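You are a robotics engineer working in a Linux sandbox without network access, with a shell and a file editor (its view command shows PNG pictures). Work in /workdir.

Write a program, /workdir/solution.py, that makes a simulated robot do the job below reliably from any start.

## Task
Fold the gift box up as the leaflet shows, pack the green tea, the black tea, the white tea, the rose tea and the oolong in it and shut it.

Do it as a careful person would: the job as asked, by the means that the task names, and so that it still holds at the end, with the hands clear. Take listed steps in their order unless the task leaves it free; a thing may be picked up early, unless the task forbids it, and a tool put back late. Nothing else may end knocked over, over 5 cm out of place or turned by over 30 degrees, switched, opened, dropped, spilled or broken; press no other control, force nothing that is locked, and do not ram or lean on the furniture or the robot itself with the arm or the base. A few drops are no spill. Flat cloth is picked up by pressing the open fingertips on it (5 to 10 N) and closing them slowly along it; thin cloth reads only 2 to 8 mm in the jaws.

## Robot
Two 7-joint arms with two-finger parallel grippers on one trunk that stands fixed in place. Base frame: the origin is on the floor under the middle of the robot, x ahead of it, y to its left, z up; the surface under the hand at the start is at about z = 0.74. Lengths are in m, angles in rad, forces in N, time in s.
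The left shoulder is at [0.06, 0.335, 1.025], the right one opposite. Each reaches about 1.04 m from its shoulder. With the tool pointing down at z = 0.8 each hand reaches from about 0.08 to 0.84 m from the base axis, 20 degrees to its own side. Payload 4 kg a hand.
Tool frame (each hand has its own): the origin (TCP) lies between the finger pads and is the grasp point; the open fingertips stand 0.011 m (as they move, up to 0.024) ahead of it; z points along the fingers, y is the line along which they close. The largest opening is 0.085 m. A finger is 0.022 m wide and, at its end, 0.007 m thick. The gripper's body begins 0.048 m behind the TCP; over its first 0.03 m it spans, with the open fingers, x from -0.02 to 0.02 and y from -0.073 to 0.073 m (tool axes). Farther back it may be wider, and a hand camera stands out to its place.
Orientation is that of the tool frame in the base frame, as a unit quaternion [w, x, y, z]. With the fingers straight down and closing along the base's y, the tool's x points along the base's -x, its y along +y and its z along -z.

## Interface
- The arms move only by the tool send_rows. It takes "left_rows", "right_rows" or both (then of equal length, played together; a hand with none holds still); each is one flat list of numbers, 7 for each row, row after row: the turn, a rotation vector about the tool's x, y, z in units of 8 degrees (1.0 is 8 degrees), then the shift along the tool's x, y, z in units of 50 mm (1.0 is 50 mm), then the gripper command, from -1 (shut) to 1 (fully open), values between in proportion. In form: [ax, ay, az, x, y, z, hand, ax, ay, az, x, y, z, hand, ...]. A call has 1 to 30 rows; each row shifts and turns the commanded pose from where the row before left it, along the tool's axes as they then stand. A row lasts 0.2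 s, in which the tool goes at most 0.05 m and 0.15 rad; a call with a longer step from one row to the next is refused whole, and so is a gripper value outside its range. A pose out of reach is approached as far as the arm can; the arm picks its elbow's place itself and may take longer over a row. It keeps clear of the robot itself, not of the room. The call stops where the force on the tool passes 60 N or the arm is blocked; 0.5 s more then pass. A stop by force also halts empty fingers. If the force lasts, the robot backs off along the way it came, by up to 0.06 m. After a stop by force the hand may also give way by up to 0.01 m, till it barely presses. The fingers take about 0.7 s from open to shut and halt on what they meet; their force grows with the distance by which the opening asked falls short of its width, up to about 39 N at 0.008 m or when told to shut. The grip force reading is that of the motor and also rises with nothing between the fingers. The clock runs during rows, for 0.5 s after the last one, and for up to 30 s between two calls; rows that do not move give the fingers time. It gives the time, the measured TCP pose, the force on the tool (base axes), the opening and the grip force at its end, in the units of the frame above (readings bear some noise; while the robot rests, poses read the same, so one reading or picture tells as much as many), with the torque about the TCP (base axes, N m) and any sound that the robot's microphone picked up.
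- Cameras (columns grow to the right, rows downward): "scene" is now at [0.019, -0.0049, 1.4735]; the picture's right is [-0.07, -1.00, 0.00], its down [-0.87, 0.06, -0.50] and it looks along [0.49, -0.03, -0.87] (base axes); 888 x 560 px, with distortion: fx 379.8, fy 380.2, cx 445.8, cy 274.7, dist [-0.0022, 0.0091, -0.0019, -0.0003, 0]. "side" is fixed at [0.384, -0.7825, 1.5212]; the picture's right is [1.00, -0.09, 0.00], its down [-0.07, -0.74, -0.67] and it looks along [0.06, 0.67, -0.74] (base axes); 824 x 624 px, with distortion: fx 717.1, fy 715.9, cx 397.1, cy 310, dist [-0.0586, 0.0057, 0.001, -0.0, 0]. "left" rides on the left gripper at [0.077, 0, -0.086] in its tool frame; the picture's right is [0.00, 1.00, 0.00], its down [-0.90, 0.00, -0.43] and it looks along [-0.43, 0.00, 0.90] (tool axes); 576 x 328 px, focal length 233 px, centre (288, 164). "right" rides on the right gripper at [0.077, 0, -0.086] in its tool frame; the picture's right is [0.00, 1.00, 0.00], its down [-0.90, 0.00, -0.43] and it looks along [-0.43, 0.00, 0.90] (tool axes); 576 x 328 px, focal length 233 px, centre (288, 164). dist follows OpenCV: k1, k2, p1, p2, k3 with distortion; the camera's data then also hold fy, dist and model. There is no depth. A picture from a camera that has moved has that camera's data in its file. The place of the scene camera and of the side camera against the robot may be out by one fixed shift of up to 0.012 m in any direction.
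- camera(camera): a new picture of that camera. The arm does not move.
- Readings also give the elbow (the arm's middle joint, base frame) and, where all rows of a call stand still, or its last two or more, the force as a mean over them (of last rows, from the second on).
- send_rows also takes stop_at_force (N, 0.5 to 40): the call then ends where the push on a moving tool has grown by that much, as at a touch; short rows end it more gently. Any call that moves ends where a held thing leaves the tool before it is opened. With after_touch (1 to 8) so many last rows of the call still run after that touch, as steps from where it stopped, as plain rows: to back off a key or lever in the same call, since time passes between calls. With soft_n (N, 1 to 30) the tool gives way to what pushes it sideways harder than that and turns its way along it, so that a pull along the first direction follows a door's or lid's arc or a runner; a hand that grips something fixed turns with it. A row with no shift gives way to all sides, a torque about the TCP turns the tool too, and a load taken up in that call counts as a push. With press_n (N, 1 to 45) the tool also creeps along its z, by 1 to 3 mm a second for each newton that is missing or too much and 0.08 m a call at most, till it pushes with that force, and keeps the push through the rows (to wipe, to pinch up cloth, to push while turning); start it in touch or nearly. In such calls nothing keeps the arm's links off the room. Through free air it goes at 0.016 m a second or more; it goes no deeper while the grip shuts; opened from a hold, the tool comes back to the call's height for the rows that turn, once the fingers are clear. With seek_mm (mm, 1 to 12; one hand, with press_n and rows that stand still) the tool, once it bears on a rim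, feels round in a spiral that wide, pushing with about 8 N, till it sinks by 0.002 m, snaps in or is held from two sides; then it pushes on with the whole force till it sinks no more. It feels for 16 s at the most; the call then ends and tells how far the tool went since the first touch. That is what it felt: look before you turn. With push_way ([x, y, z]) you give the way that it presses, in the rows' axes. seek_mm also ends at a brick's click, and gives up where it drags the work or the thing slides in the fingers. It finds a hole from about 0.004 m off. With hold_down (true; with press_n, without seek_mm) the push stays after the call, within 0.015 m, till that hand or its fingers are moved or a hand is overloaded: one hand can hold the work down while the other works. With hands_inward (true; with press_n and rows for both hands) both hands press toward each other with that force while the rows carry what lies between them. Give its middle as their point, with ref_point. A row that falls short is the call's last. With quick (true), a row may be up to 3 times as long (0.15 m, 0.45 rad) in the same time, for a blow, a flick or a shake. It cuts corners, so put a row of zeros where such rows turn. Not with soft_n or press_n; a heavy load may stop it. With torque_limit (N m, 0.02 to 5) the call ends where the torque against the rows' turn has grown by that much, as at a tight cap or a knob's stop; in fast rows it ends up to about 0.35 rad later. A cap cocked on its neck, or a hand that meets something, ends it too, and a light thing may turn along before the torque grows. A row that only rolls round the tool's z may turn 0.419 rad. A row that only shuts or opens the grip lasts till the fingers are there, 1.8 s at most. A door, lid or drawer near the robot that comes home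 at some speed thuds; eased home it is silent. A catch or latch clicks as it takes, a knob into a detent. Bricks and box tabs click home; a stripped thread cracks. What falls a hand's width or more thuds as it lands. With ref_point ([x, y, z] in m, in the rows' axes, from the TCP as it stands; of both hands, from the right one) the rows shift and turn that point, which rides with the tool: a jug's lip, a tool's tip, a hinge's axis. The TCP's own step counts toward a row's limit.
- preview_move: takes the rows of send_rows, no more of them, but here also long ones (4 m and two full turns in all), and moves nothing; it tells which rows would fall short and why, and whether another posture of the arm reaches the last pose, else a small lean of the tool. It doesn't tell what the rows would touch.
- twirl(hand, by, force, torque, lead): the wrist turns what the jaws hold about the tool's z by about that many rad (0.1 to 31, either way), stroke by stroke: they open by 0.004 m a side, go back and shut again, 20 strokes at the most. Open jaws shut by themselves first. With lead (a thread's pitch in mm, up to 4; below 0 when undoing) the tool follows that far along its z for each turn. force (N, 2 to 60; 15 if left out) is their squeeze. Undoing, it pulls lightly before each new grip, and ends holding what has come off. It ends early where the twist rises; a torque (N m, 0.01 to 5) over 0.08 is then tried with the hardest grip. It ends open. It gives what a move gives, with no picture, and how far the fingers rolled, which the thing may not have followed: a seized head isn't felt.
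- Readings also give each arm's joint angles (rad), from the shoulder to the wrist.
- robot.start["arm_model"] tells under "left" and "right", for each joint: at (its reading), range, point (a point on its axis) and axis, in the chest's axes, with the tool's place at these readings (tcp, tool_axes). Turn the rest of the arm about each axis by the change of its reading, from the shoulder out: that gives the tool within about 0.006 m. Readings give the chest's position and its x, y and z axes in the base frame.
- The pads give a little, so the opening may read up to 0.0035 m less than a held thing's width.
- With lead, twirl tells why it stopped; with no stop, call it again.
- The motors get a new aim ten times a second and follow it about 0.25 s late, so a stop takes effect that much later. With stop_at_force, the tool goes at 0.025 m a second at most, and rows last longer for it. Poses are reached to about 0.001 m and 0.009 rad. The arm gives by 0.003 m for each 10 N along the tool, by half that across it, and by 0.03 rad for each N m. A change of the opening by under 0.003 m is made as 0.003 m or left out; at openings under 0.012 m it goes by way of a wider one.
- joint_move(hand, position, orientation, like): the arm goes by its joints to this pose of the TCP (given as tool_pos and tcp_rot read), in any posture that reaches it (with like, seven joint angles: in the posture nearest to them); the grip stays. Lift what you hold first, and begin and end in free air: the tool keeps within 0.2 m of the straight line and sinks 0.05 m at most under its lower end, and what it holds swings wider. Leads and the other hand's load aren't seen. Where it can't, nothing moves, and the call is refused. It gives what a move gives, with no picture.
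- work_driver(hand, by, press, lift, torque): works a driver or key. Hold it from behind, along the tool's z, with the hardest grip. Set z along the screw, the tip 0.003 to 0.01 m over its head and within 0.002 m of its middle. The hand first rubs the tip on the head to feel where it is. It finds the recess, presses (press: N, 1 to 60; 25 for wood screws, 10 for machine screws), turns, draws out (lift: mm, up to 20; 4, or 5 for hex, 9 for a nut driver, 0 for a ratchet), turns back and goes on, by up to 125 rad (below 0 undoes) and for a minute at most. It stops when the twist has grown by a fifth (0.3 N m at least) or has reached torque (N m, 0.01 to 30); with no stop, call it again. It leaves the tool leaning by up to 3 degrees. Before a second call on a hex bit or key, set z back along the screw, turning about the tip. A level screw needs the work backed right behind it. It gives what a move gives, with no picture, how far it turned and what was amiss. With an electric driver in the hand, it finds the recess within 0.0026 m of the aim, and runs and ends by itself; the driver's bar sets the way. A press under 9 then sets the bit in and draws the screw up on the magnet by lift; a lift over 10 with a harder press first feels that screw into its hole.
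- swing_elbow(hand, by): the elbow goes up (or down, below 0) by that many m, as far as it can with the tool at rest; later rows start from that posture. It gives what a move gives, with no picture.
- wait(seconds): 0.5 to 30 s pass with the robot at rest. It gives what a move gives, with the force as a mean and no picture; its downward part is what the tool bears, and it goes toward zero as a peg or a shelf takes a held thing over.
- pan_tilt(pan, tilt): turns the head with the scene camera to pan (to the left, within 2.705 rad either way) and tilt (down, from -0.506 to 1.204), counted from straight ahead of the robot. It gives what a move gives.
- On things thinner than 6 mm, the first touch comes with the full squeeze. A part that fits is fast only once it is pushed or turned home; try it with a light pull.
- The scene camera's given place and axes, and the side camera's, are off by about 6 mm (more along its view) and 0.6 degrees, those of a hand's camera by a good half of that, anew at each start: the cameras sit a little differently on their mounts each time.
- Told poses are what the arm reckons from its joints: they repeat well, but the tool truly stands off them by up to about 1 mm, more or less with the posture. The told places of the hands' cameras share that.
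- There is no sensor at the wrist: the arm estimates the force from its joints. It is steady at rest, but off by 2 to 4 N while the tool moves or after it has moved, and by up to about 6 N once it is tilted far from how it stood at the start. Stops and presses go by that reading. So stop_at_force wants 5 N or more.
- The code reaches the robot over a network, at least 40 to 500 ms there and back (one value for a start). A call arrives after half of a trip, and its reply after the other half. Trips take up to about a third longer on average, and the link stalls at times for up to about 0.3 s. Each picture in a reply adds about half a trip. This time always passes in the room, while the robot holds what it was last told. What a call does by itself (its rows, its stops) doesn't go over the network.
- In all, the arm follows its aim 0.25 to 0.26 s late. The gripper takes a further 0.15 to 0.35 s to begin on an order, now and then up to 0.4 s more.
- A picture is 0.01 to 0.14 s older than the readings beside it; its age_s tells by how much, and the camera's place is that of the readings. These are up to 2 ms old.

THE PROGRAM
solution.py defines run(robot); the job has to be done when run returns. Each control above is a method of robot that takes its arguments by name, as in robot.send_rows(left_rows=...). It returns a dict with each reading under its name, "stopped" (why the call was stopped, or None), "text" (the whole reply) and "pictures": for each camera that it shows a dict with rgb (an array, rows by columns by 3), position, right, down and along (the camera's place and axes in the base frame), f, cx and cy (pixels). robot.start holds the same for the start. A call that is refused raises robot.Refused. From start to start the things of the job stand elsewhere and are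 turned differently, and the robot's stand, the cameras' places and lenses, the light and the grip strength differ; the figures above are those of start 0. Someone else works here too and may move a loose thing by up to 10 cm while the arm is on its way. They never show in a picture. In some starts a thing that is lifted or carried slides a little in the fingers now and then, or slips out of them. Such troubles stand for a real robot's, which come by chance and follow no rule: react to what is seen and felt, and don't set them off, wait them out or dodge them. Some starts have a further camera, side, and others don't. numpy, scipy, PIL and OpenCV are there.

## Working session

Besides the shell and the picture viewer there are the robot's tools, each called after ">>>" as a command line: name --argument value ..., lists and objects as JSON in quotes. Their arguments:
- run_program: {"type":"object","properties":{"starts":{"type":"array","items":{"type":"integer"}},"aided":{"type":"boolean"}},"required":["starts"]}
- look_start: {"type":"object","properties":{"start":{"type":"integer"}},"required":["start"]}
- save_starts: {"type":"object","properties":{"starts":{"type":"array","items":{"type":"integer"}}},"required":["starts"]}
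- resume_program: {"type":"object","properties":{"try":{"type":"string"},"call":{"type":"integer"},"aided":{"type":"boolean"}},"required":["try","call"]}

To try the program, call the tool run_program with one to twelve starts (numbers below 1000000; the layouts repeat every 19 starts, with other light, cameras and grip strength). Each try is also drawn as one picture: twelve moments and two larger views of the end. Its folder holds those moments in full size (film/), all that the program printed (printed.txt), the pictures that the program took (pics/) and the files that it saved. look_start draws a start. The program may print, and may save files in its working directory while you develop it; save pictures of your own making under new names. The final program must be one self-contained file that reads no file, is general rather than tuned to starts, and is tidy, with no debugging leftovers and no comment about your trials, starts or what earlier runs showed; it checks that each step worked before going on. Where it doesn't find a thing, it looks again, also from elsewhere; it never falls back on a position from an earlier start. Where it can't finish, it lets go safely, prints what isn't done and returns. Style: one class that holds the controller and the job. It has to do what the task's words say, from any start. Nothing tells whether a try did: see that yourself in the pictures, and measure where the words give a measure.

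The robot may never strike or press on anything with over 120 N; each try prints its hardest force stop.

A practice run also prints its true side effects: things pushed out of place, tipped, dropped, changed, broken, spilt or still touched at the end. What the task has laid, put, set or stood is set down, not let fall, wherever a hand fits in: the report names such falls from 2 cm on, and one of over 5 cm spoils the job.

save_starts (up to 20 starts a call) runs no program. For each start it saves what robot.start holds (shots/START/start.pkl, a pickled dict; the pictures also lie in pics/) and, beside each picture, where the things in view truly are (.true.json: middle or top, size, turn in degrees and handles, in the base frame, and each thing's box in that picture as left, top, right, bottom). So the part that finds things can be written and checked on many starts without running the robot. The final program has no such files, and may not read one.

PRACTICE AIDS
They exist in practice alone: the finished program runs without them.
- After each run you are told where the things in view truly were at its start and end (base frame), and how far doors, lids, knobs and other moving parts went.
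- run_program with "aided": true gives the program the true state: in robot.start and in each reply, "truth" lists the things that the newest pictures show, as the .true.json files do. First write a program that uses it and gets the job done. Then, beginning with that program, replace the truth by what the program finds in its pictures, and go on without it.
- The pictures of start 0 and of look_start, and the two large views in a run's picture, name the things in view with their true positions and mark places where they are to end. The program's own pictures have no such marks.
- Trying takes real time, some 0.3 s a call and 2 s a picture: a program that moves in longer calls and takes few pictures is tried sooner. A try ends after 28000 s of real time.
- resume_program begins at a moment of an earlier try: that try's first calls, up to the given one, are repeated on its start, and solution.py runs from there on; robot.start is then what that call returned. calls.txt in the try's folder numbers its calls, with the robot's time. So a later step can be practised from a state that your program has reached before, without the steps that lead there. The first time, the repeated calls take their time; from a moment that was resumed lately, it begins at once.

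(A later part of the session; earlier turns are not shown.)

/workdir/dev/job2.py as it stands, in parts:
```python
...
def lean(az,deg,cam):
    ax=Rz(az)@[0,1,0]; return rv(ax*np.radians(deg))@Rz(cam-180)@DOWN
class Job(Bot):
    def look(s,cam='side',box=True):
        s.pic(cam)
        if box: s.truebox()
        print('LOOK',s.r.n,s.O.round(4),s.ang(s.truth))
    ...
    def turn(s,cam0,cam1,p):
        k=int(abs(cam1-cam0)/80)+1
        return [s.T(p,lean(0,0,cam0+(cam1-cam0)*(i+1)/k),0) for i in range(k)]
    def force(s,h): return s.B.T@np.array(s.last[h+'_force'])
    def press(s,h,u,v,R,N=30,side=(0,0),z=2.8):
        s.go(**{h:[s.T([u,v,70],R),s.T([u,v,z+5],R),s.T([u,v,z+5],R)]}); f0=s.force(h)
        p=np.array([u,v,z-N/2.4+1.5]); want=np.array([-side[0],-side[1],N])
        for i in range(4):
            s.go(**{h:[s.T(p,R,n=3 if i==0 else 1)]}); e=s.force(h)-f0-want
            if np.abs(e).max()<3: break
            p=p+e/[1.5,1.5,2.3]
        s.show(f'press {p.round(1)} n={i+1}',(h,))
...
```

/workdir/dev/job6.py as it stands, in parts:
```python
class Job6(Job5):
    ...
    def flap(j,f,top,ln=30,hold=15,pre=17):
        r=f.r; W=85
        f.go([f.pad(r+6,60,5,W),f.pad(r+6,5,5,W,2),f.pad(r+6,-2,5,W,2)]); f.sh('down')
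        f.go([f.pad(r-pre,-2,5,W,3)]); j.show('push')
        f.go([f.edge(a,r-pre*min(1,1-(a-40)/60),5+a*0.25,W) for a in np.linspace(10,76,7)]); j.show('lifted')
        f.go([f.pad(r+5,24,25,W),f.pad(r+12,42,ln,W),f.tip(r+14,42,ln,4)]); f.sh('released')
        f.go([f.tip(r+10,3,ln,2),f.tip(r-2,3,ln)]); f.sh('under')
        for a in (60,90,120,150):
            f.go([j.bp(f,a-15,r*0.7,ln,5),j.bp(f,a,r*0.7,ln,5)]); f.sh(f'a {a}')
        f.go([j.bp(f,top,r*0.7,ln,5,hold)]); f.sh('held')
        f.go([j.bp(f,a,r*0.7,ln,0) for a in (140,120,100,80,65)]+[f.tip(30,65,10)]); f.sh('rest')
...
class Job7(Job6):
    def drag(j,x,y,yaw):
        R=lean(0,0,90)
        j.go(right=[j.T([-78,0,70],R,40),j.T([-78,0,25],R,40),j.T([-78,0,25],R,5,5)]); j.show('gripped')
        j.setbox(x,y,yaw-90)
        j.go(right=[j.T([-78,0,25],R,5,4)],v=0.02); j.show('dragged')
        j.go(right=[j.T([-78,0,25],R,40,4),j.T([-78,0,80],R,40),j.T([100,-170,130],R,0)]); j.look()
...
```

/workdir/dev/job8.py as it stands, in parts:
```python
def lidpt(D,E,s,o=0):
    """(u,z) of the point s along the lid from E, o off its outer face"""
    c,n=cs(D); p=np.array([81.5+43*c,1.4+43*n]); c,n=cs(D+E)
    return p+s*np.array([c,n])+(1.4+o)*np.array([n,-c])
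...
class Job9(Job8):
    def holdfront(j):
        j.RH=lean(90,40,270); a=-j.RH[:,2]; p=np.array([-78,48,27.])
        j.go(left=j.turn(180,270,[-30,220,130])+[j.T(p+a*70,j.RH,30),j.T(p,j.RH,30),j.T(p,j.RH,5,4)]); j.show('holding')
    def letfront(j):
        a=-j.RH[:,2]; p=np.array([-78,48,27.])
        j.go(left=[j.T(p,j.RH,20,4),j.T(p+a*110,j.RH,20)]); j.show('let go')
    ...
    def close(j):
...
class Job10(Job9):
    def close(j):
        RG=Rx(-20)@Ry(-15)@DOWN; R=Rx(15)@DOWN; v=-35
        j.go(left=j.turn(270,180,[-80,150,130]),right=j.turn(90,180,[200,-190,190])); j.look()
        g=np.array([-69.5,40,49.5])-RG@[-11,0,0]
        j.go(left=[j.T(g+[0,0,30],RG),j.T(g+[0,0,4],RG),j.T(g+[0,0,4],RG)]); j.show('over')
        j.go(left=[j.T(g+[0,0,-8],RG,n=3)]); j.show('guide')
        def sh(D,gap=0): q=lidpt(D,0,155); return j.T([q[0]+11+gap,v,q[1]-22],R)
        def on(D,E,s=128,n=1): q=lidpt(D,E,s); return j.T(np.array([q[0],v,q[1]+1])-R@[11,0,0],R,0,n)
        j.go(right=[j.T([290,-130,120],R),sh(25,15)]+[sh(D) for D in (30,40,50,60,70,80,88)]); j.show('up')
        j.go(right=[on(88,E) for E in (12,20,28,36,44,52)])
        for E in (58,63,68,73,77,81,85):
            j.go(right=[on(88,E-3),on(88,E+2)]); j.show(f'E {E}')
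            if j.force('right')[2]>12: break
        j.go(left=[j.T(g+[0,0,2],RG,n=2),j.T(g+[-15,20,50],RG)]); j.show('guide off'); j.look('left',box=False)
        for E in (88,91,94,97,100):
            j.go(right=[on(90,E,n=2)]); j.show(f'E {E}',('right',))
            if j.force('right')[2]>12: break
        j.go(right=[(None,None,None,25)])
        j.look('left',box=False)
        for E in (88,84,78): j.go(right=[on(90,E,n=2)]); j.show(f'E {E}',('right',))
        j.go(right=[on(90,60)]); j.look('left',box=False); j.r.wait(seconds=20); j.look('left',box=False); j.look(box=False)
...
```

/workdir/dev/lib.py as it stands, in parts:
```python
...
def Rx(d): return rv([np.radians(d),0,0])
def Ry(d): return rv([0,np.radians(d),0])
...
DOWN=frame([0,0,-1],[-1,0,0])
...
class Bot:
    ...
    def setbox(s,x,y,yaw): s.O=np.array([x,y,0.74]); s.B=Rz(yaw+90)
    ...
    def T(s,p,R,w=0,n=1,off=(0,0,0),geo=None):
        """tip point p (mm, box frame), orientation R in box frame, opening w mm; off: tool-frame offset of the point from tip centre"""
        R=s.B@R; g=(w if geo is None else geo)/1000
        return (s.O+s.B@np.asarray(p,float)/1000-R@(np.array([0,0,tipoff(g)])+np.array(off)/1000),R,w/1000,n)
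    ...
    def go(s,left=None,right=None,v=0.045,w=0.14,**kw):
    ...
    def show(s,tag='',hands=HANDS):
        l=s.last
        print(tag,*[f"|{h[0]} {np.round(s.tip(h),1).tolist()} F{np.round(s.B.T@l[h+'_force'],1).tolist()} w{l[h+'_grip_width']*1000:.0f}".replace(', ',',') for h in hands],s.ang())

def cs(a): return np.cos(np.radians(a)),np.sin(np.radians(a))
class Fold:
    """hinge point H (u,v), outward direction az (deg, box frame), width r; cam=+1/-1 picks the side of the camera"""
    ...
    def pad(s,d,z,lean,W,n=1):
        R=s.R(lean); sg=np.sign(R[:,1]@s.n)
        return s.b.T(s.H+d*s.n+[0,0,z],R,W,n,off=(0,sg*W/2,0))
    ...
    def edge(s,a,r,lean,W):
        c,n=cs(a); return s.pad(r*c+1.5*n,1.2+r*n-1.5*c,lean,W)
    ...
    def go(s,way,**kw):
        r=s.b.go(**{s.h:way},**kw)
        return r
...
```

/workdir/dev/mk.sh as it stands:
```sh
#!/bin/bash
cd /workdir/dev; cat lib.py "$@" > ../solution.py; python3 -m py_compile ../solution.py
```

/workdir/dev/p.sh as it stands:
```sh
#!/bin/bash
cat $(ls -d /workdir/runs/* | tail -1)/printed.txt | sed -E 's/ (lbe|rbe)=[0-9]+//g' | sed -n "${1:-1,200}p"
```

```bash
cd /workdir/dev; cat > job11.py <<'EOF'
class Job11(Job10):
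    def lidflap(j,top=120):
        RH=lean(180,25,180)
        j.press('left',160,0,RH,42,(7,0))
        f=Fold(j,'right',(278,0),0,33,cam=1); r=f.r; W=85; pre=17
        f.go([f.pad(r+6,-0+70,5,W),f.pad(r+6,5,5,W,2),f.pad(r+6,-2,5,W,2)]); f.sh('down')
        f.go([f.pad(r-pre,-2,5,W,3)]); j.show('push')
        f.go([f.edge(a,r-pre*min(1,1-(a-40)/90),5,W) for a in np.linspace(10,76,7)]); j.show('lifted')
        f.go([f.edge(a,r-6,5,W) for a in (90,105,top)]+[(None,None,None,15)]); j.show('lifted')
        f.go([f.pad(15,24,5,W),f.pad(32,24,5,W),f.pad(32,70,5,W)]); f.sh('released')
        j.go(left=[j.T([160,0,90],RH),j.T([100,220,130],DOWN)])
        j.look()
    def raise_(j,top=107):
        R=Rx(20)@lean(0,0,90)
        def G(D,Fa,W=0,pull=4,up=0,n=1,out=0):
            c,m=cs(D); p=np.array([81.5,0,1.4])+(196.5+pull)*np.array([c,0,m]); Q=Ry(90-D-Fa)
            return j.T(p+Q@[out,0,12+up],Q@R,W,n)
        j.go(right=[G(0,90,50,0,60,out=7),G(0,90,50,0,out=7),G(0,90,0,0,n=5)]); j.show('grip')
        fa=lambda D: 90-D*0.48
        for Ds in ((0,10,20,30,40,50),(60,70,80,90),(98,top)):
            j.go(right=[G(D,fa(D)) for D in Ds]); j.show('raised')
        j.go(right=[(None,None,None,15)]); j.show('held'); j.look(box=False)
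        j.go(right=[G(D,fa(D),pull=2) for D in (95,85,75,65,55)]+[G(48,65,0,1),G(48,65,40,1,n=4),G(48,65,40,1,50)]); j.show('released')
        j.go(right=[j.T([150,-190,220],lean(0,0,90))])
        j.look()
def run(robot):
    j=Job11(robot); j.look()
    j.go(right=j.turn(180,90,[0,-170,130])); j.drag(0.37,-0.04,0); j.lidflap()
    j.holdfront(); j.raise_()
    j.setbox(0.43,-0.04,-90); j.go(left=[j.T([-78,48,27],j.RH,5,4)],v=0.02); j.letfront(); j.look()
EOF
./mk.sh job2.py job3.py job5.py job6.py job8.py job11.py
```

```text
(no output)
```

>>> resume_program --try "050_start12" --call 166 --aided true

```text
start 12: the program ran to its end; ended at 319 s after 23 calls; force stops 0; side effects: gb box front is still touched; gb box inner is still touched; gb box flap is still touched; picture: runs/059_start12/film.png
truly, at the start (base frame, m): gift box middle [0.471, -0.014, 0.741], turned -84.0 degrees; green tea middle [0.501, 0.21, 0.748], turned 168.0 degrees; gift box inside top [0.473, -0.014, 0.743], turned -84.0 degrees; black tea middle [0.411, 0.303, 0.748], turned -75.0 degrees; white tea middle [0.583, 0.335, 0.748], turned 116.0 degrees; rose tea middle [0.588, -0.208, 0.748], turned -134.0 degrees; oolong middle [0.475, -0.318, 0.748], turned -174.0 degrees; gift box right side middle [0.482, -0.126, 0.741], turned to 0.0 degrees (shut 90.0, open 0.0); gift box right back ear middle [0.584, -0.116, 0.741], turned to 0.0 degrees (shut 90.0, open 0.0); gift box right front ear middle [0.378, -0.137, 0.741], turned to -0.0 degrees (shut 90.0, open 0.0); gift box back wall middle [0.574, -0.004, 0.741], turned to -0.0 degrees (shut 90.0, open 0.0); gift box right lid wing middle [0.685, -0.097, 0.741], turned to 0.0 degrees (shut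 90.0, open 0.0); gift box front wall middle [0.368, -0.024, 0.741], turned to -0.0 degrees (shut 90.0, open 0.0); gift box left side middle [0.46, 0.099, 0.741], turned to 0.0 degrees (shut 90.0, open 0.0); gift box wall top middle [0.344, -0.027, 0.741], turned to -0.0 degrees (shut 90.0, open 0.0); gift box lid middle [0.671, 0.006, 0.741], turned to 0.0 degrees (shut 90.0, open 0.0)
truly, at the end (base frame, m): gift box middle [0.367, -0.037, 0.746], turned -91.0 degrees; green tea middle [0.501, 0.21, 0.748], turned 168.0 degrees; gift box inside top [0.368, -0.037, 0.747], turned -91.0 degrees; black tea middle [0.411, 0.303, 0.748], turned -75.0 degrees; white tea middle [0.583, 0.335, 0.748], turned 116.0 degrees; rose tea middle [0.588, -0.208, 0.748], turned -134.0 degrees; oolong middle [0.475, -0.318, 0.748], turned -174.0 degrees; gift box lid flap middle [0.395, -0.035, 0.95], turned to 37.8 degrees (shut 90.0, open 0.0); gift box wall top middle [0.288, -0.036, 0.786], turned to 88.6 degrees (shut 90.0, open 0.0); gift box inner wall middle [0.291, -0.036, 0.765], turned to 92.0 degrees (shut 90.0, open 0.0); gift box front wall middle [0.285, -0.036, 0.765], turned to 90.6 degrees (shut 90.0, open 0.0); gift box left side middle [0.367, 0.055, 0.766], turned to 89.1 degrees (shut 90.0, open 0.0); gift box lid middle [0.428, -0.037, 0.866], turned to 11.6 degrees (shut 90.0, open 0.0); gift box right lid wing middle [0.41, -0.125, 0.866], turned to 85.7 degrees (shut 90.0, open 0.0); gift box left lid wing middle [0.412, 0.051, 0.864], turned to 88.4 degrees (shut 90.0, open 0.0); gift box left back ear middle [0.444, 0.029, 0.769], turned to 91.5 degrees (shut 90.0, open 0.0)
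truly, parts that move: gift box right side turns from 90 (shut) to 0 (open) degrees: 0 at the start, 0 to 89.2 on the way, 89.1 at the end; gift box right back ear turns from 90 (shut) to 0 (open) degrees: 0 at the start, 0 to 92 on the way, 92 at the end; gift box right front ear turns from 90 (shut) to 0 (open) degrees: -0 at the start, -0 to -0 on the way, -0 at the end; gift box back wall turns from 90 (shut) to 0 (open) degrees: -0 at the start, -0.4 to 0.1 on the way, -0.1 at the end; gift box right lid wing turns from 90 (shut) to 0 (open) degrees: 0 at the start, 0 to 85.7 on the way, 85.7 at the end; gift box front wall turns from 90 (shut) to 0 (open) degrees: -0 at the start, -0 to 90.6 on the way, 90.6 at the end; gift box left side turns from 90 (shut) to 0 (open) degrees: 0 at the start, 0 to 89.1 on the way, 89.1 at the end; gift box wall top turns from 90 (shut) to 0 (open) degrees: -0 at the start, -0 to 89.5 on the way, 88.6 at the end
LOOK 1 [ 0.448 -0.011  0.74 ] box[0,0,2]-82 rlw=86 llw=88 rbe=92 lbe=92 ls=89 rs=89
gripped |l [151.6,220.1,129.3] F[1.6,-1.4,-0.5] w0 |r [-78.3,-0.6,25.3] F[0.3,-1.7,-0.5] w10 box[0,-1,3]-82 wt=90 fw=89 ls=89 rs=89 lbe=92 rbe=92 llw=88
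dragged |l [197.5,268.1,129.3] F[1.6,-1.0,-0.5] w0 |r [-78.1,-0.2,25.9] F[1.4,-0.5,-0.4] w10 box[0,-1,4]-90 wt=89 fw=89 ls=89 rs=89 lbe=92 rbe=92 llw=88
LOOK 6 [ 0.37  -0.041  0.74 ] box[0,0,1]-90 rbe=92 rs=89 rlw=86 llw=88 lbe=92 wt=88 iw=91
press [158.8   9.1 -22.2] n=4 |l [159.8,-0.0,6.2] F[-6.1,-0.7,42.1] w0 box[0,0,2]-90 lbe=92 rbe=92 llw=88 rlw=86 ls=89 rs=89
down |r [273.6,1.4,4.2] F[1.6,0.3,3.3] w85 box[0,0,2]-90 lbe=92 rbe=92 llw=88 rlw=86 ls=89 rs=89
push |l [158.1,-0.8,6.0] F[-8.5,-0.1,43.5] w0 |r [266.4,-1.8,9.2] F[27.5,3.0,2.4] w86 box[-2,2,2]-91 lf=10 lbe=92 rbe=92 llw=88 rlw=86 ls=89 rs=89
lifted |l [157.9,-0.8,6.0] F[-7.9,-0.7,42.6] w0 |r [249.6,-2.0,33.3] F[11.0,-2.3,7.0] w86 box[-2,2,2]-91 lf=60 lbe=92 rbe=92 llw=88 rlw=86 ls=89 rs=89
lifted |l [157.9,-0.8,6.0] F[-8.0,-0.4,42.9] w0 |r [224.7,-0.2,31.6] F[3.4,-2.3,3.2] w85 box[-2,2,2]-91 lf=109 llw=88 rlw=86 lbe=92 rbe=92 ls=89 rs=89
released |r [267.2,0.5,73.0] F[1.3,-0.2,-0.3] w85 box[-2,2,2]-91 lf=60 lbe=92 rbe=92 llw=88 rlw=86 ls=89 rs=89
LOOK 18 [ 0.367 -0.037  0.74 ] box[0,0,2]-90 lf=60 rlw=86 llw=88 lbe=92 ls=89 rbe=92 rs=89
holding |l [-78.4,47.7,27.7] F[0.7,-2.2,1.5] w10 |r [271.4,-4.4,72.9] F[1.7,-1.7,-0.2] w85 box[0,0,2]-90 wt=89 iw=92 fw=90 lf=60 ls=89 rlw=86 llw=88 lbe=92
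grip |l [-77.9,47.7,28.5] F[2.2,-3.9,1.4] w10 |r [277.7,-0.0,12.3] F[1.3,-0.7,-0.5] w3 box[0,0,2]-90 lf=89 wt=89 iw=92 fw=89 l=0 ls=89 rlw=86 llw=88 lbe=92
raised |l [-78.7,47.4,29.0] F[0.7,-2.1,1.5] w10 |r [206.0,-0.6,165.0] F[3.3,-1.5,-0.8] w3 box[0,0,6]-90 lf=64 wt=89 iw=92 fw=91 ls=89 l=12 D=42 rlw=86 llw=88 lbe=92
raised |l [-78.4,47.4,28.9] F[-0.4,-2.8,1.8] w10 |r [72.9,-0.3,209.8] F[4.0,1.6,0.7] w3 box[0,0,5]-90 lf=44 wt=89 iw=92 fw=91 ls=89 l=10 D=83 rlw=86 llw=88 lbe=92
  REACH ['right hand out of reach, approached as far as the arm can: row 2 (row 2: joint 4 at its end (1 is at the shoulder); short by 0.024 m and 0.052 rad)']
```

```bash
cd /workdir/dev; tail -9 ../runs/059_start12/calls.txt
python3 - <<'EOF'
s=open('job11.py').read()
s=s.replace("R=Rx(20)@lean(0,0,90)","R=lean(0,0,90)").replace("90-D*0.48","90-D*0.52")
s=s[:s.index('def run')]+'''def run(robot):
    j=Job11(robot); j.look()
    j.go(right=[j.T([290,0,110],lean(0,0,90),50)])
    j.holdfront(); j.setbox(0.42,-0.04,-90); j.go(left=[j.T([-78,48,27],j.RH,5,4)],v=0.02); j.raise_()
    j.letfront(); j.look(); j.close()
'''
open('job11.py','w').write(s)
s=open('job8.py').read()
s=s.replace("j.go(right=[j.T([290,-130,120],R),sh(25,15)]+[sh(D) for D in (30,40,50,60,70,80,88)])","j.go(right=[j.T([290,-130,160],R),sh(35,15)]+[sh(D) for D in (42,50,60,70,80,90)])")
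s=s.replace("if j.force('right')[2]>12: break\n        j.go(left=[j.T(g+[0,0,2]","if np.linalg.norm(j.force('right'))>12: break\n        j.go(left=[j.T(g+[0,0,2]")
open('job8.py','w').write(s)
EOF
./mk.sh job2.py job3.py job5.py job6.py job8.py job11.py
```

```text
181 297.1 s send_rows
182 299.2 s send_rows
183 302.3 s send_rows
184 302.4 s camera
185 308.6 s send_rows
186 311.2 s send_rows
187 313.1 s send_rows
188 316.2 s send_rows
189 318.8 s send_rows
```

>>> resume_program --try "059_start12" --call 183 --aided true

```text
start 12: the program ran to its end; ended at 384 s after 43 calls; force stops 0; side effects: gb box lid is still touched; picture: runs/060_start12/film.png
truly, at the start (base frame, m): gift box middle [0.471, -0.014, 0.741], turned -84.0 degrees; green tea middle [0.501, 0.21, 0.748], turned 168.0 degrees; gift box inside top [0.473, -0.014, 0.743], turned -84.0 degrees; black tea middle [0.411, 0.303, 0.748], turned -75.0 degrees; white tea middle [0.583, 0.335, 0.748], turned 116.0 degrees; rose tea middle [0.588, -0.208, 0.748], turned -134.0 degrees; oolong middle [0.475, -0.318, 0.748], turned -174.0 degrees; gift box right side middle [0.482, -0.126, 0.741], turned to 0.0 degrees (shut 90.0, open 0.0); gift box right back ear middle [0.584, -0.116, 0.741], turned to 0.0 degrees (shut 90.0, open 0.0); gift box right front ear middle [0.378, -0.137, 0.741], turned to -0.0 degrees (shut 90.0, open 0.0); gift box back wall middle [0.574, -0.004, 0.741], turned to -0.0 degrees (shut 90.0, open 0.0); gift box right lid wing middle [0.685, -0.097, 0.741], turned to 0.0 degrees (shut 90.0, open 0.0); gift box front wall middle [0.368, -0.024, 0.741], turned to -0.0 degrees (shut 90.0, open 0.0); gift box left side middle [0.46, 0.099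, 0.741], turned to 0.0 degrees (shut 90.0, open 0.0); gift box wall top middle [0.344, -0.027, 0.741], turned to -0.0 degrees (shut 90.0, open 0.0); gift box lid middle [0.671, 0.006, 0.741], turned to 0.0 degrees (shut 90.0, open 0.0)
truly, at the end (base frame, m): gift box middle [0.428, -0.062, 0.741], turned -114.0 degrees; green tea middle [0.501, 0.21, 0.748], turned 168.0 degrees; gift box inside top [0.429, -0.063, 0.743], turned -114.0 degrees; black tea middle [0.411, 0.303, 0.748], turned -75.0 degrees; white tea middle [0.583, 0.335, 0.748], turned 116.0 degrees; rose tea middle [0.588, -0.208, 0.748], turned -134.0 degrees; oolong middle [0.475, -0.318, 0.748], turned -174.0 degrees; gift box lid flap middle [0.373, -0.037, 0.87], turned to -6.0 degrees (shut 90.0, open 0.0); gift box lid middle [0.446, -0.07, 0.822], turned to 67.5 degrees (shut 90.0, open 0.0); gift box right lid wing middle [0.4, -0.146, 0.809], turned to 86.7 degrees (shut 90.0, open 0.0); gift box wall top middle [0.356, -0.029, 0.785], turned to 87.7 degrees (shut 90.0, open 0.0); gift box front wall middle [0.353, -0.028, 0.763], turned to 89.3 degrees (shut 90.0, open 0.0); gift box inner wall middle [0.36, -0.031, 0.764], turned to 91.4 degrees (shut 90.0, open 0.0); gift box right side middle [0.39, -0.146, 0.763], turned to 89.1 degrees (shut 90.0, open 0.0); gift box left lid wing middle [0.473, 0.014, 0.809], turned to 88.4 degrees (shut 90.0, open 0.0); gift box right back ear middle [0.471, -0.156, 0.763], turned to 88.9 degrees (shut 90.0, open 0.0)
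truly, parts that move: gift box right side turns from 90 (shut) to 0 (open) degrees: 0 at the start, 0 to 89.2 on the way, 89.1 at the end; gift box right back ear turns from 90 (shut) to 0 (open) degrees: 0 at the start, 0 to 92 on the way, 88.9 at the end; gift box right front ear turns from 90 (shut) to 0 (open) degrees: -0 at the start, -0 to -0 on the way, -0 at the end; gift box back wall turns from 90 (shut) to 0 (open) degrees: -0 at the start, -0.4 to 90.6 on the way, 86.4 at the end; gift box right lid wing turns from 90 (shut) to 0 (open) degrees: 0 at the start, 0 to 87.3 on the way, 86.7 at the end; gift box front wall turns from 90 (shut) to 0 (open) degrees: -0 at the start, -0 to 90.6 on the way, 89.3 at the end; gift box left side turns from 90 (shut) to 0 (open) degrees: 0 at the start, 0 to 89.1 on the way, 89.1 at the end; gift box wall top turns from 90 (shut) to 0 (open) degrees: -0 at the start, -0 to 89.5 on the way, 87.7 at the end
t=88 lf=59 fw=89 iw=91 l=57 D=90 rlw=87 llw=88 ls=89 rs=89
E 63 |l [-80.8,38.4,45.2] F[-2.9,1.7,15.0] w0 |r [-15.5,-34.0,109.7] F[8.4,-1.2,5.7] w0 box[0,-1,1]-90 wt=88 lf=48 fw=89 iw=91 l=63 D=87 rlw=87 llw=88 ls=89 rs=89
E 68 |l [-82.1,39.0,43.5] F[-4.4,2.0,12.2] w0 |r [-21.5,-35.6,98.5] F[6.9,-2.2,6.2] w0 box[1,-6,1]-95 wt=88 fw=89 lf=29 iw=91 l=72 D=83 rlw=87 llw=88 ls=89 rs=89
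E 73 |l [-80.2,38.8,39.1] F[2.1,-1.9,1.8] w0 |r [-28.3,-35.2,84.8] F[1.1,-0.2,0.1] w0 box[8,-17,1]-109 wt=88 lf=32 fw=89 iw=91 l=73 D=89 rlw=87 rs=89 llw=88 ls=89
E 77 |l [-80.3,38.9,39.1] F[1.9,-1.7,1.6] w0 |r [-30.7,-35.4,76.0] F[3.2,-0.3,-0.5] w0 box[7,-18,1]-109 lf=32 wt=88 fw=89 iw=91 l=76 D=90 rlw=87 rs=89 llw=88 ls=89
E 81 |l [-80.8,39.5,38.2] F[0.9,-0.1,0.7] w0 |r [-31.5,-35.6,69.0] F[4.3,-1.7,1.6] w0 box[9,-20,2]-111 lf=18 wt=88 fw=89 l=79 D=90 iw=91 rlw=87 rs=89 llw=88 rbe=90
E 85 |l [-80.2,38.7,38.6] F[1.1,0.0,0.8] w0 |r [-33.2,-35.2,59.3] F[4.3,-1.3,1.4] w0 box[10,-24,1]-114 lf=-2 wt=88 fw=89 l=83 D=90 iw=91 rlw=87 rs=89 rbe=90 llw=88
guide off |l [-95.1,58.1,97.8] F[2.2,-1.6,0.9] w0 |r [-34.2,-34.7,58.6] F[1.8,0.2,-0.1] w0 box[10,-25,1]-115 l=84 D=91 wt=88 lf=8 iw=91 rlw=87 fw=89 rs=89 rbe=90 llw=88
LOOK 30 [ 0.42  -0.038  0.74 ] box[10,-25,1]-115 l=84 D=90 wt=88 lf=8 iw=91 rlw=87 fw=89 rs=89 rbe=90 llw=88
E 88 |r [-34.9,-35.2,52.2] F[2.0,-1.6,0.2] w0 box[10,-25,1]-115 l=87 D=91 wt=88 lf=8 iw=91 fw=89 rlw=87 rs=89 rbe=90 bw=91
E 91 |r [-35.1,-34.8,48.6] F[1.4,-2.6,9.8] w0 box[10,-25,1]-115 l=88 D=91 wt=88 lf=4 iw=91 fw=89 rlw=87 rs=89 rbe=90 bw=90
E 94 |r [-34.7,-34.8,46.8] F[-0.2,-4.5,18.7] w0 box[10,-25,1]-115 l=90 D=90 wt=88 lf=-21 iw=91 fw=89 rlw=87 rs=89 rbe=90 bw=90
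LOOK 35 [ 0.42  -0.038  0.74 ] box[10,-24,1]-115 l=93 D=88 wt=88 lf=-38 iw=91 fw=89 rlw=87 rs=89 rbe=90 bw=88
E 88 |r [-35.1,-35.8,51.9] F[1.7,-1.4,-0.3] w0 box[8,-24,1]-114 l=91 D=87 wt=88 lf=-6 iw=91 rlw=87 fw=89 rs=89 rbe=89 bw=87
E 84 |r [-34.4,-35.8,61.0] F[1.5,-1.7,-0.6] w0 box[8,-24,1]-114 l=87 D=87 lf=-6 wt=88 rlw=87 iw=91 fw=89 rs=89 rbe=89 bw=86
E 78 |r [-32.5,-34.7,74.7] F[1.4,-0.2,-0.3] w0 box[8,-24,1]-114 lf=-6 l=82 D=86 wt=88 rlw=87 iw=91 fw=89 rs=89 llw=88 rbe=89
LOOK 40 [ 0.42  -0.038  0.74 ] box[8,-24,1]-114 lf=-6 l=67 D=84 rlw=87 wt=88 fw=89 iw=91 rs=89 llw=88 rbe=89
LOOK 42 [ 0.42  -0.038  0.74 ] box[8,-24,1]-114 lf=-6 l=68 D=84 rlw=87 wt=88 fw=89 iw=91 rs=89 llw=88 rbe=89
LOOK 43 [ 0.42  -0.038  0.74 ] box[8,-24,1]-114 lf=-6 l=68 D=84 rlw=87 wt=88 fw=89 iw=91 rs=89 llw=88 rbe=89
```

```bash
cd /workdir; dev/p.sh 1,20 | cut -c1-200; tail -42 runs/060_start12/calls.txt | head -24
```

```text
LOOK 1 [ 0.367 -0.037  0.74 ] box[0,0,2]-90 lf=60 rlw=86 llw=88 ls=89 rs=89
holding |l [-77.9,47.4,27.1] F[1.1,-1.6,2.4] w10 |r [289.2,0.2,111.4] F[1.7,-0.4,1.0] w50 box[0,2,2]-90 wt=89 iw=92 fw=89 ls=89 lf=60 rlw=86 llw=88
grip |l [-78.0,47.1,27.5] F[0.4,-2.7,1.2] w10 |r [277.8,0.3,14.0] F[0.8,-0.4,0.0] w3 box[0,1,3]-90 lf=90 wt=89 iw=92 fw=89 l=1 ls=89 rlw=86 llw=88
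raised |l [-78.4,47.2,27.8] F[-0.5,-2.3,1.3] w10 |r [205.2,-0.0,167.4] F[2.5,-0.9,1.5] w3 box[0,1,6]-90 lf=62 wt=89 iw=92 fw=91 ls=89 l=13 D=41 rlw=86 llw=88
raised |l [-77.9,47.2,28.0] F[-1.0,-1.9,0.4] w10 |r [72.9,0.9,211.8] F[2.4,-1.4,4.4] w3 box[0,1,5]-90 lf=40 wt=89 iw=92 fw=90 ls=89 l=10 D=82 rlw=86 llw=88
raised |l [-78.3,47.2,28.0] F[-1.8,-1.5,0.0] w10 |r [13.4,1.0,201.1] F[4.0,-0.7,1.9] w3 box[0,1,6]-90 lf=29 wt=89 iw=92 fw=91 ls=89 l=20 D=91 rlw=86 llw=88
held |l [-78.0,47.4,28.0] F[-1.6,-1.5,-0.1] w10 |r [13.5,1.5,201.3] F[4.1,-0.7,1.5] w3 box[1,1,6]-90 lf=29 wt=89 iw=92 fw=91 ls=89 l=20 D=92 rlw=86 llw=88
LOOK 10 [ 0.42 -0.04  0.74] box[1,1,6]-90 lf=29 wt=89 iw=92 fw=91 ls=89 l=20 D=92 rlw=86 llw=88
released |l [-77.8,47.4,27.6] F[0.5,-2.0,1.5] w10 |r [188.6,1.3,206.6] F[2.6,-0.1,1.9] w40 box[0,1,3]-90 wt=88 iw=92 fw=89 lf=59 ls=89 l=7 D=42 rlw=86 llw=88
LOOK 13 [ 0.42  -0.039  0.74 ] box[0,0,3]-90 wt=88 iw=92 fw=89 ls=89 rs=89 rlw=86 bw=42
let go |l [-78.2,118.4,111.3] F[2.0,-2.0,0.8] w20 |r [149.0,-189.3,221.0] F[1.3,-0.8,-0.3] w0 box[0,1,1]-90 ls=89 wt=88 iw=91 fw=89 rlw=86 lf=59 llw=88 l=6 D=41
LOOK 15 [ 0.42  -0.038  0.74 ] box[0,0,1]-90 ls=89 wt=88 iw=91 fw=89 rlw=86 lf=59 llw=88 l=6 D=41
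LOOK 17 [ 0.42  -0.038  0.74 ] box[0,0,1]-90 rlw=86 ls=89 wt=88 lf=59 iw=91 fw=89 l=6 D=41 llw=88
over |l [-80.7,38.4,51.1] F[2.7,-1.8,2.2] w0 |r [199.4,-189.2,191.3] F[0.1,-1.3,0.8] w0 box[0,0,1]-90 wt=88 fw=89 iw=91 ls=89 rlw=86 rs=89 lf=59 bw=41
guide |l [-79.2,38.8,45.6] F[1.5,1.7,17.8] w0 |r [199.2,-189.0,191.6] F[0.1,-1.3,0.6] w0 box[0,-1,1]-90 wt=88 fw=89 iw=91 ls=89 rlw=86 rs=89 bw=41 lf=59
up |l [-79.2,38.7,45.6] F[1.6,1.7,17.6] w0 |r [93.1,-34.7,178.4] F[3.6,-0.3,-0.9] w0 box[0,-1,2]-90 lf=59 wt=88 fw=89 iw=91 l=12 D=81 rlw=86 ls=89 llw=88 rs=89
E 58 |l [-79.1,38.6,45.6] F[1.2,1.6,17.6] w0 |r [-14.7,-34.0,115.5] F[1.6,-1.9,0.7] w0 box[0,-1,2]-90 wt=88 lf=59 fw=89 iw=91 l=57 D=90 rlw=87 llw=88 ls=89 rs=89
E 63 |l [-80.8,38.4,45.2] F[-2.9,1.7,15.0] w0 |r [-15.5,-34.0,109.7] F[8.4,-1.2,5.7] w0 box[0,-1,1]-90 wt=88 lf=48 fw=89 iw=91 l=63 D=87 rlw=87 llw=88 ls=89 rs=89
E 68 |l [-82.1,39.0,43.5] F[-4.4,2.0,12.2] w0 |r [-21.5,-35.6,98.5] F[6.9,-2.2,6.2] w0 box[1,-6,1]-95 wt=88 fw=89 lf=29 iw=91 l=72 D=83 rlw=87 llw=88 ls=89 rs=89
E 73 |l [-80.2,38.8,39.1] F[2.1,-1.9,1.8] w0 |r [-28.3,-35.2,84.8] F[1.1,-0.2,0.1] w0 box[8,-17,1]-109 wt=88 lf=32 fw=89 iw=91 l=73 D=89 rlw=87 rs=89 llw=88 ls=89
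185 304.1 s send_rows
186 310.2 s send_rows
187 311.5 s send_rows
188 313.9 s send_rows
189 315.8 s send_rows
190 317.9 s send_rows
191 318.9 s send_rows
192 322.4 s send_rows
193 322.5 s camera
194 326.3 s send_rows
195 327.8 s send_rows
196 327.9 s camera
197 330.3 s send_rows
198 330.3 s camera
199 333.7 s send_rows
200 333.8 s camera
201 336.3 s send_rows
202 337.4 s send_rows
203 340.5 s send_rows
204 342.3 s send_rows
205 343.2 s send_rows
206 344.2 s send_rows
207 345.1 s send_rows
208 346.8 s send_rows
```

View /workdir/runs/060_start12/film.png

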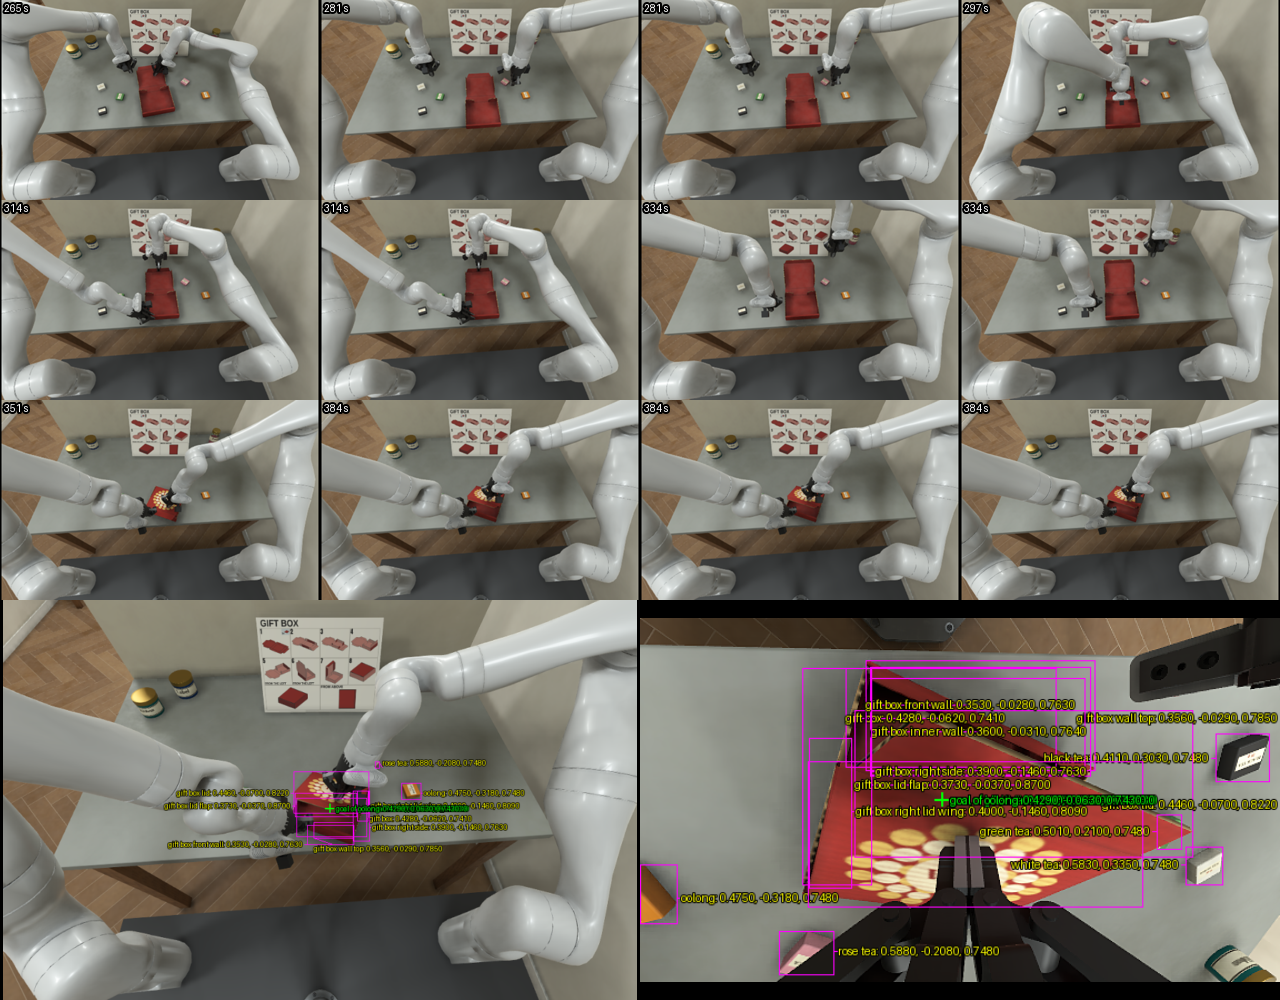

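```bash
cd /workdir/dev
cat > job12.py <<'EOF'
class Job12(Job11):
    def close(j,D0=41):
        R0=lean(0,0,90); v=-5; RS=Rx(-35)@Ry(-15)@DOWN; RB=Rx(-35)@DOWN
        def rear(p,lam,W,n=1): return j.T([p[0],v,p[1]],Ry(-lam)@R0,W,n,off=(0,W/2,0))
        def corner(D,gap=0,up=0): return rear(lidpt(D,8,154.5)+[gap,up-24],0,66)
        def clamp(phi,Fa,s=129,rho=20,pre=0,n=1):
            c,m=cs(Fa); d=np.array([153.5+rho*c+1.4*m-s,rho*m-1.4*c+1.4])
            return rear(lidpt(90,90-phi,s-pre),np.degrees(np.arctan2(d[1],d[0]))-phi,np.hypot(*d),n)
        j.go(left=j.turn(270,180,[-80,150,130])); j.look()
        st=np.array([-83.5,5,22.])-RS@[-11,0,0]
        j.go(left=[j.T(st+[-10,0,60],RS),j.T(st+[-6,0,0],RS),j.T(st,RS)],right=[corner(D0,18,70),corner(D0,18)]); j.show('ready')
        j.go(right=[corner(D) for D in np.linspace(D0,80,6)]); j.show('up')
        j.go(right=[rear(lidpt(90,E,130),0,66) for E in (5,12,20,28,36)]); j.show('over')
        j.go(right=[rear(lidpt(90,E,131),0,66) for E in (44,52,60,66)]); j.show('down'); j.look(box=False)
        j.go(left=[j.T(st+[-12,0,0],RS),j.T([-100,130,70],RS),j.T([105,130,70],RB),j.T([105,0,70],RB),j.T([103,0,26],RB),j.T([94,0,26],RB,n=2)]); j.show('backstop')
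        j.go(right=[rear(lidpt(90,73,129),8,66,2),clamp(17,45,n=3)]); j.show('near'); j.look(box=False)
        for Fa in (60,75,90,100,110):
            k=(Fa-60)/50
            j.go(right=[clamp(17,Fa,pre=4.5*k,n=2)],left=[j.T([94-4.5*k,0,26],RB)]); j.show(f'F {Fa}')
        j.look(box=False)
        for phi in (14,11,9):
            j.go(right=[clamp(phi,110,pre=4.5,n=2)]); j.show(f'phi {phi}')
        j.go(right=[rear(lidpt(90,81,127),25,40,2),rear(lidpt(90,81,127),15,50,2),rear(lidpt(90,81,127),12,70,2)],left=[j.T([94,0,26],RB,n=3)]); j.show('released'); j.look('left',box=False)
        for E in (85,89,92):
            j.go(right=[rear(lidpt(90,E,127),12,70,2)]); j.show(f'E {E}')
        j.go(right=[(None,None,None,15)])
        j.go(right=[rear(lidpt(90,80,127),12,70,4),rear([-44,110],12,70)]); j.show('off')
        j.go(left=[j.T([110,0,26],RB,n=3),j.T([110,60,110],RB)]); j.look('right',box=False); j.r.wait(seconds=20); j.look('right',box=False); j.look(box=False)
def run(robot):
    j=Job12(robot); j.look(); j.close()
EOF
./mk.sh job2.py job3.py job5.py job6.py job8.py job11.py job12.py
```

```text
(no output)
```

>>> resume_program --try "060_start12" --call 197 --aided true

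```text
start 12: the program ran to its end; ended at 343 s after 9 calls; force stops 0; side effects: gb box lid is still touched; picture: runs/061_start12/film.png
truly, at the start (base frame, m): gift box middle [0.471, -0.014, 0.741], turned -84.0 degrees; green tea middle [0.501, 0.21, 0.748], turned 168.0 degrees; gift box inside top [0.473, -0.014, 0.743], turned -84.0 degrees; black tea middle [0.411, 0.303, 0.748], turned -75.0 degrees; white tea middle [0.583, 0.335, 0.748], turned 116.0 degrees; rose tea middle [0.588, -0.208, 0.748], turned -134.0 degrees; oolong middle [0.475, -0.318, 0.748], turned -174.0 degrees; gift box right side middle [0.482, -0.126, 0.741], turned to 0.0 degrees (shut 90.0, open 0.0); gift box right back ear middle [0.584, -0.116, 0.741], turned to 0.0 degrees (shut 90.0, open 0.0); gift box right front ear middle [0.378, -0.137, 0.741], turned to -0.0 degrees (shut 90.0, open 0.0); gift box back wall middle [0.574, -0.004, 0.741], turned to -0.0 degrees (shut 90.0, open 0.0); gift box right lid wing middle [0.685, -0.097, 0.741], turned to 0.0 degrees (shut 90.0, open 0.0); gift box front wall middle [0.368, -0.024, 0.741], turned to -0.0 degrees (shut 90.0, open 0.0); gift box left side middle [0.46, 0.099, 0.741], turned to 0.0 degrees (shut 90.0, open 0.0); gift box wall top middle [0.344, -0.027, 0.741], turned to -0.0 degrees (shut 90.0, open 0.0); gift box lid middle [0.671, 0.006, 0.741], turned to 0.0 degrees (shut 90.0, open 0.0)
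truly, at the end (base frame, m): gift box middle [0.419, -0.047, 0.741], turned -100.0 degrees; green tea middle [0.501, 0.21, 0.748], turned 168.0 degrees; black tea middle [0.411, 0.303, 0.748], turned -75.0 degrees; white tea middle [0.583, 0.335, 0.748], turned 116.0 degrees; rose tea middle [0.588, -0.208, 0.748], turned -134.0 degrees; oolong middle [0.475, -0.318, 0.748], turned -174.0 degrees; gift box lid flap middle [0.345, -0.034, 0.852], turned to 10.0 degrees (shut 90.0, open 0.0); gift box wall top middle [0.341, -0.033, 0.785], turned to 87.7 degrees (shut 90.0, open 0.0); gift box front wall middle [0.338, -0.032, 0.763], turned to 89.3 degrees (shut 90.0, open 0.0); gift box inner wall middle [0.345, -0.034, 0.764], turned to 91.4 degrees (shut 90.0, open 0.0); gift box lid middle [0.43, -0.049, 0.816], turned to 65.0 degrees (shut 90.0, open 0.0); gift box right lid wing middle [0.405, -0.134, 0.802], turned to 86.8 degrees (shut 90.0, open 0.0); gift box left lid wing middle [0.436, 0.039, 0.802], turned to 88.4 degrees (shut 90.0, open 0.0); gift box left side middle [0.435, 0.044, 0.763], turned to 89.1 degrees (shut 90.0, open 0.0); gift box right side middle [0.403, -0.137, 0.763], turned to 89.1 degrees (shut 90.0, open 0.0); gift box back wall middle [0.499, -0.061, 0.763], turned to 90.6 degrees (shut 90.0, open 0.0)
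truly, parts that move: gift box right side turns from 90 (shut) to 0 (open) degrees: 0 at the start, 0 to 89.1 on the way, 89.1 at the end; gift box right back ear turns from 90 (shut) to 0 (open) degrees: 0 at the start, 0 to 92 on the way, 91.9 at the end; gift box right front ear turns from 90 (shut) to 0 (open) degrees: -0 at the start, -0 to -0 on the way, -0 at the end; gift box back wall turns from 90 (shut) to 0 (open) degrees: -0 at the start, -0.1 to 90.6 on the way, 90.6 at the end; gift box right lid wing turns from 90 (shut) to 0 (open) degrees: 0 at the start, 0 to 86.8 on the way, 86.8 at the end; gift box front wall turns from 90 (shut) to 0 (open) degrees: -0 at the start, -0 to 90.6 on the way, 89.3 at the end; gift box left side turns from 90 (shut) to 0 (open) degrees: 0 at the start, 0 to 89.1 on the way, 89.1 at the end; gift box wall top turns from 90 (shut) to 0 (open) degrees: -0 at the start, -0 to 88.7 on the way, 87.7 at the end
LOOK 1 [ 0.42  -0.038  0.74 ] box[0,0,1]-90 ls=89 wt=88 iw=91 fw=89 rlw=86 lbe=92 lf=59 llw=88 l=6 D=41
LOOK 3 [ 0.42  -0.038  0.74 ] box[0,0,1]-90 ls=89 rlw=86 wt=88 iw=91 fw=89 lf=59 lbe=92 l=6 D=41 llw=88
ready |l [-95.8,2.5,21.3] F[1.1,-2.8,1.4] w0 |r [201.7,-5.5,120.9] F[-0.5,-0.1,0.9] w66 box[0,0,1]-90 lf=59 wt=88 fw=89 iw=91 l=6 D=41 rlw=86 llw=88 ls=89 rs=89
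up |l [-95.7,2.5,21.2] F[0.6,-2.9,1.1] w0 |r [63.3,-5.9,174.1] F[0.3,-0.4,0.9] w66 box[-2,0,2]-90 lf=59 wt=88 fw=89 iw=91 l=11 D=76 rlw=86 llw=88 ls=89 rs=89
over |l [-95.9,2.5,21.3] F[0.3,-3.1,1.4] w0 |r [-26.3,-5.4,150.9] F[2.6,-0.9,1.2] w66 box[-2,0,2]-90 lf=59 wt=88 fw=89 iw=91 l=34 D=91 rlw=86 llw=88 ls=89 rs=89
down |l [-97.7,4.2,20.8] F[-1.6,-0.6,0.2] w0 |r [-68.7,-6.7,100.4] F[3.9,-2.5,5.2] w67 box[1,-9,1]-100 lf=-10 wt=88 fw=89 iw=91 l=64 D=90 rlw=87 llw=88 ls=89 rs=89
LOOK 8 [ 0.42  -0.038  0.74 ] box[1,-9,1]-100 lf=-10 wt=88 fw=89 iw=91 l=64 D=90 rlw=87 llw=88 ls=89 rs=89
  REACH ['left hand out of reach, approached as far as the arm can: row 2 (row 2: joint 4 at its end (1 is at the shoulder); short by 0.027 m and 0.0 rad)']
```

```bash
cd /workdir/dev; python3 - <<'EOF'
s=open('job12.py').read()
s=s.replace("""        j.go(right=[rear(lidpt(90,E,131),0,66) for E in (44,52,60,66)]); j.show('down'); j.look(box=False)
        j.go(left=[j.T(st+[-12,0,0],RS),j.T([-100,130,70],RS),j.T([105,130,70],RB),j.T([105,0,70],RB),j.T([103,0,26],RB),j.T([94,0,26],RB,n=2)]); j.show('backstop')
""","""        RM=Rx(-15)@DOWN
        j.go(left=[j.T(st+[-15,10,8],RS),j.T([-110,165,60],RM)]); j.show('stop off')
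        j.go(right=[rear(lidpt(90,E,131),0,66) for E in (44,52,60,66)],left=[j.T([105,165,70],RM)]); j.show('down'); j.look(box=False)
        j.go(left=[j.T([105,0,70],RB),j.T([103,0,26],RB),j.T([94,0,26],RB,n=2)]); j.show('backstop')
""")
open('job12.py','w').write(s)
EOF
./mk.sh job2.py job3.py job5.py job6.py job8.py job11.py job12.py
```

```text
(no output)
```

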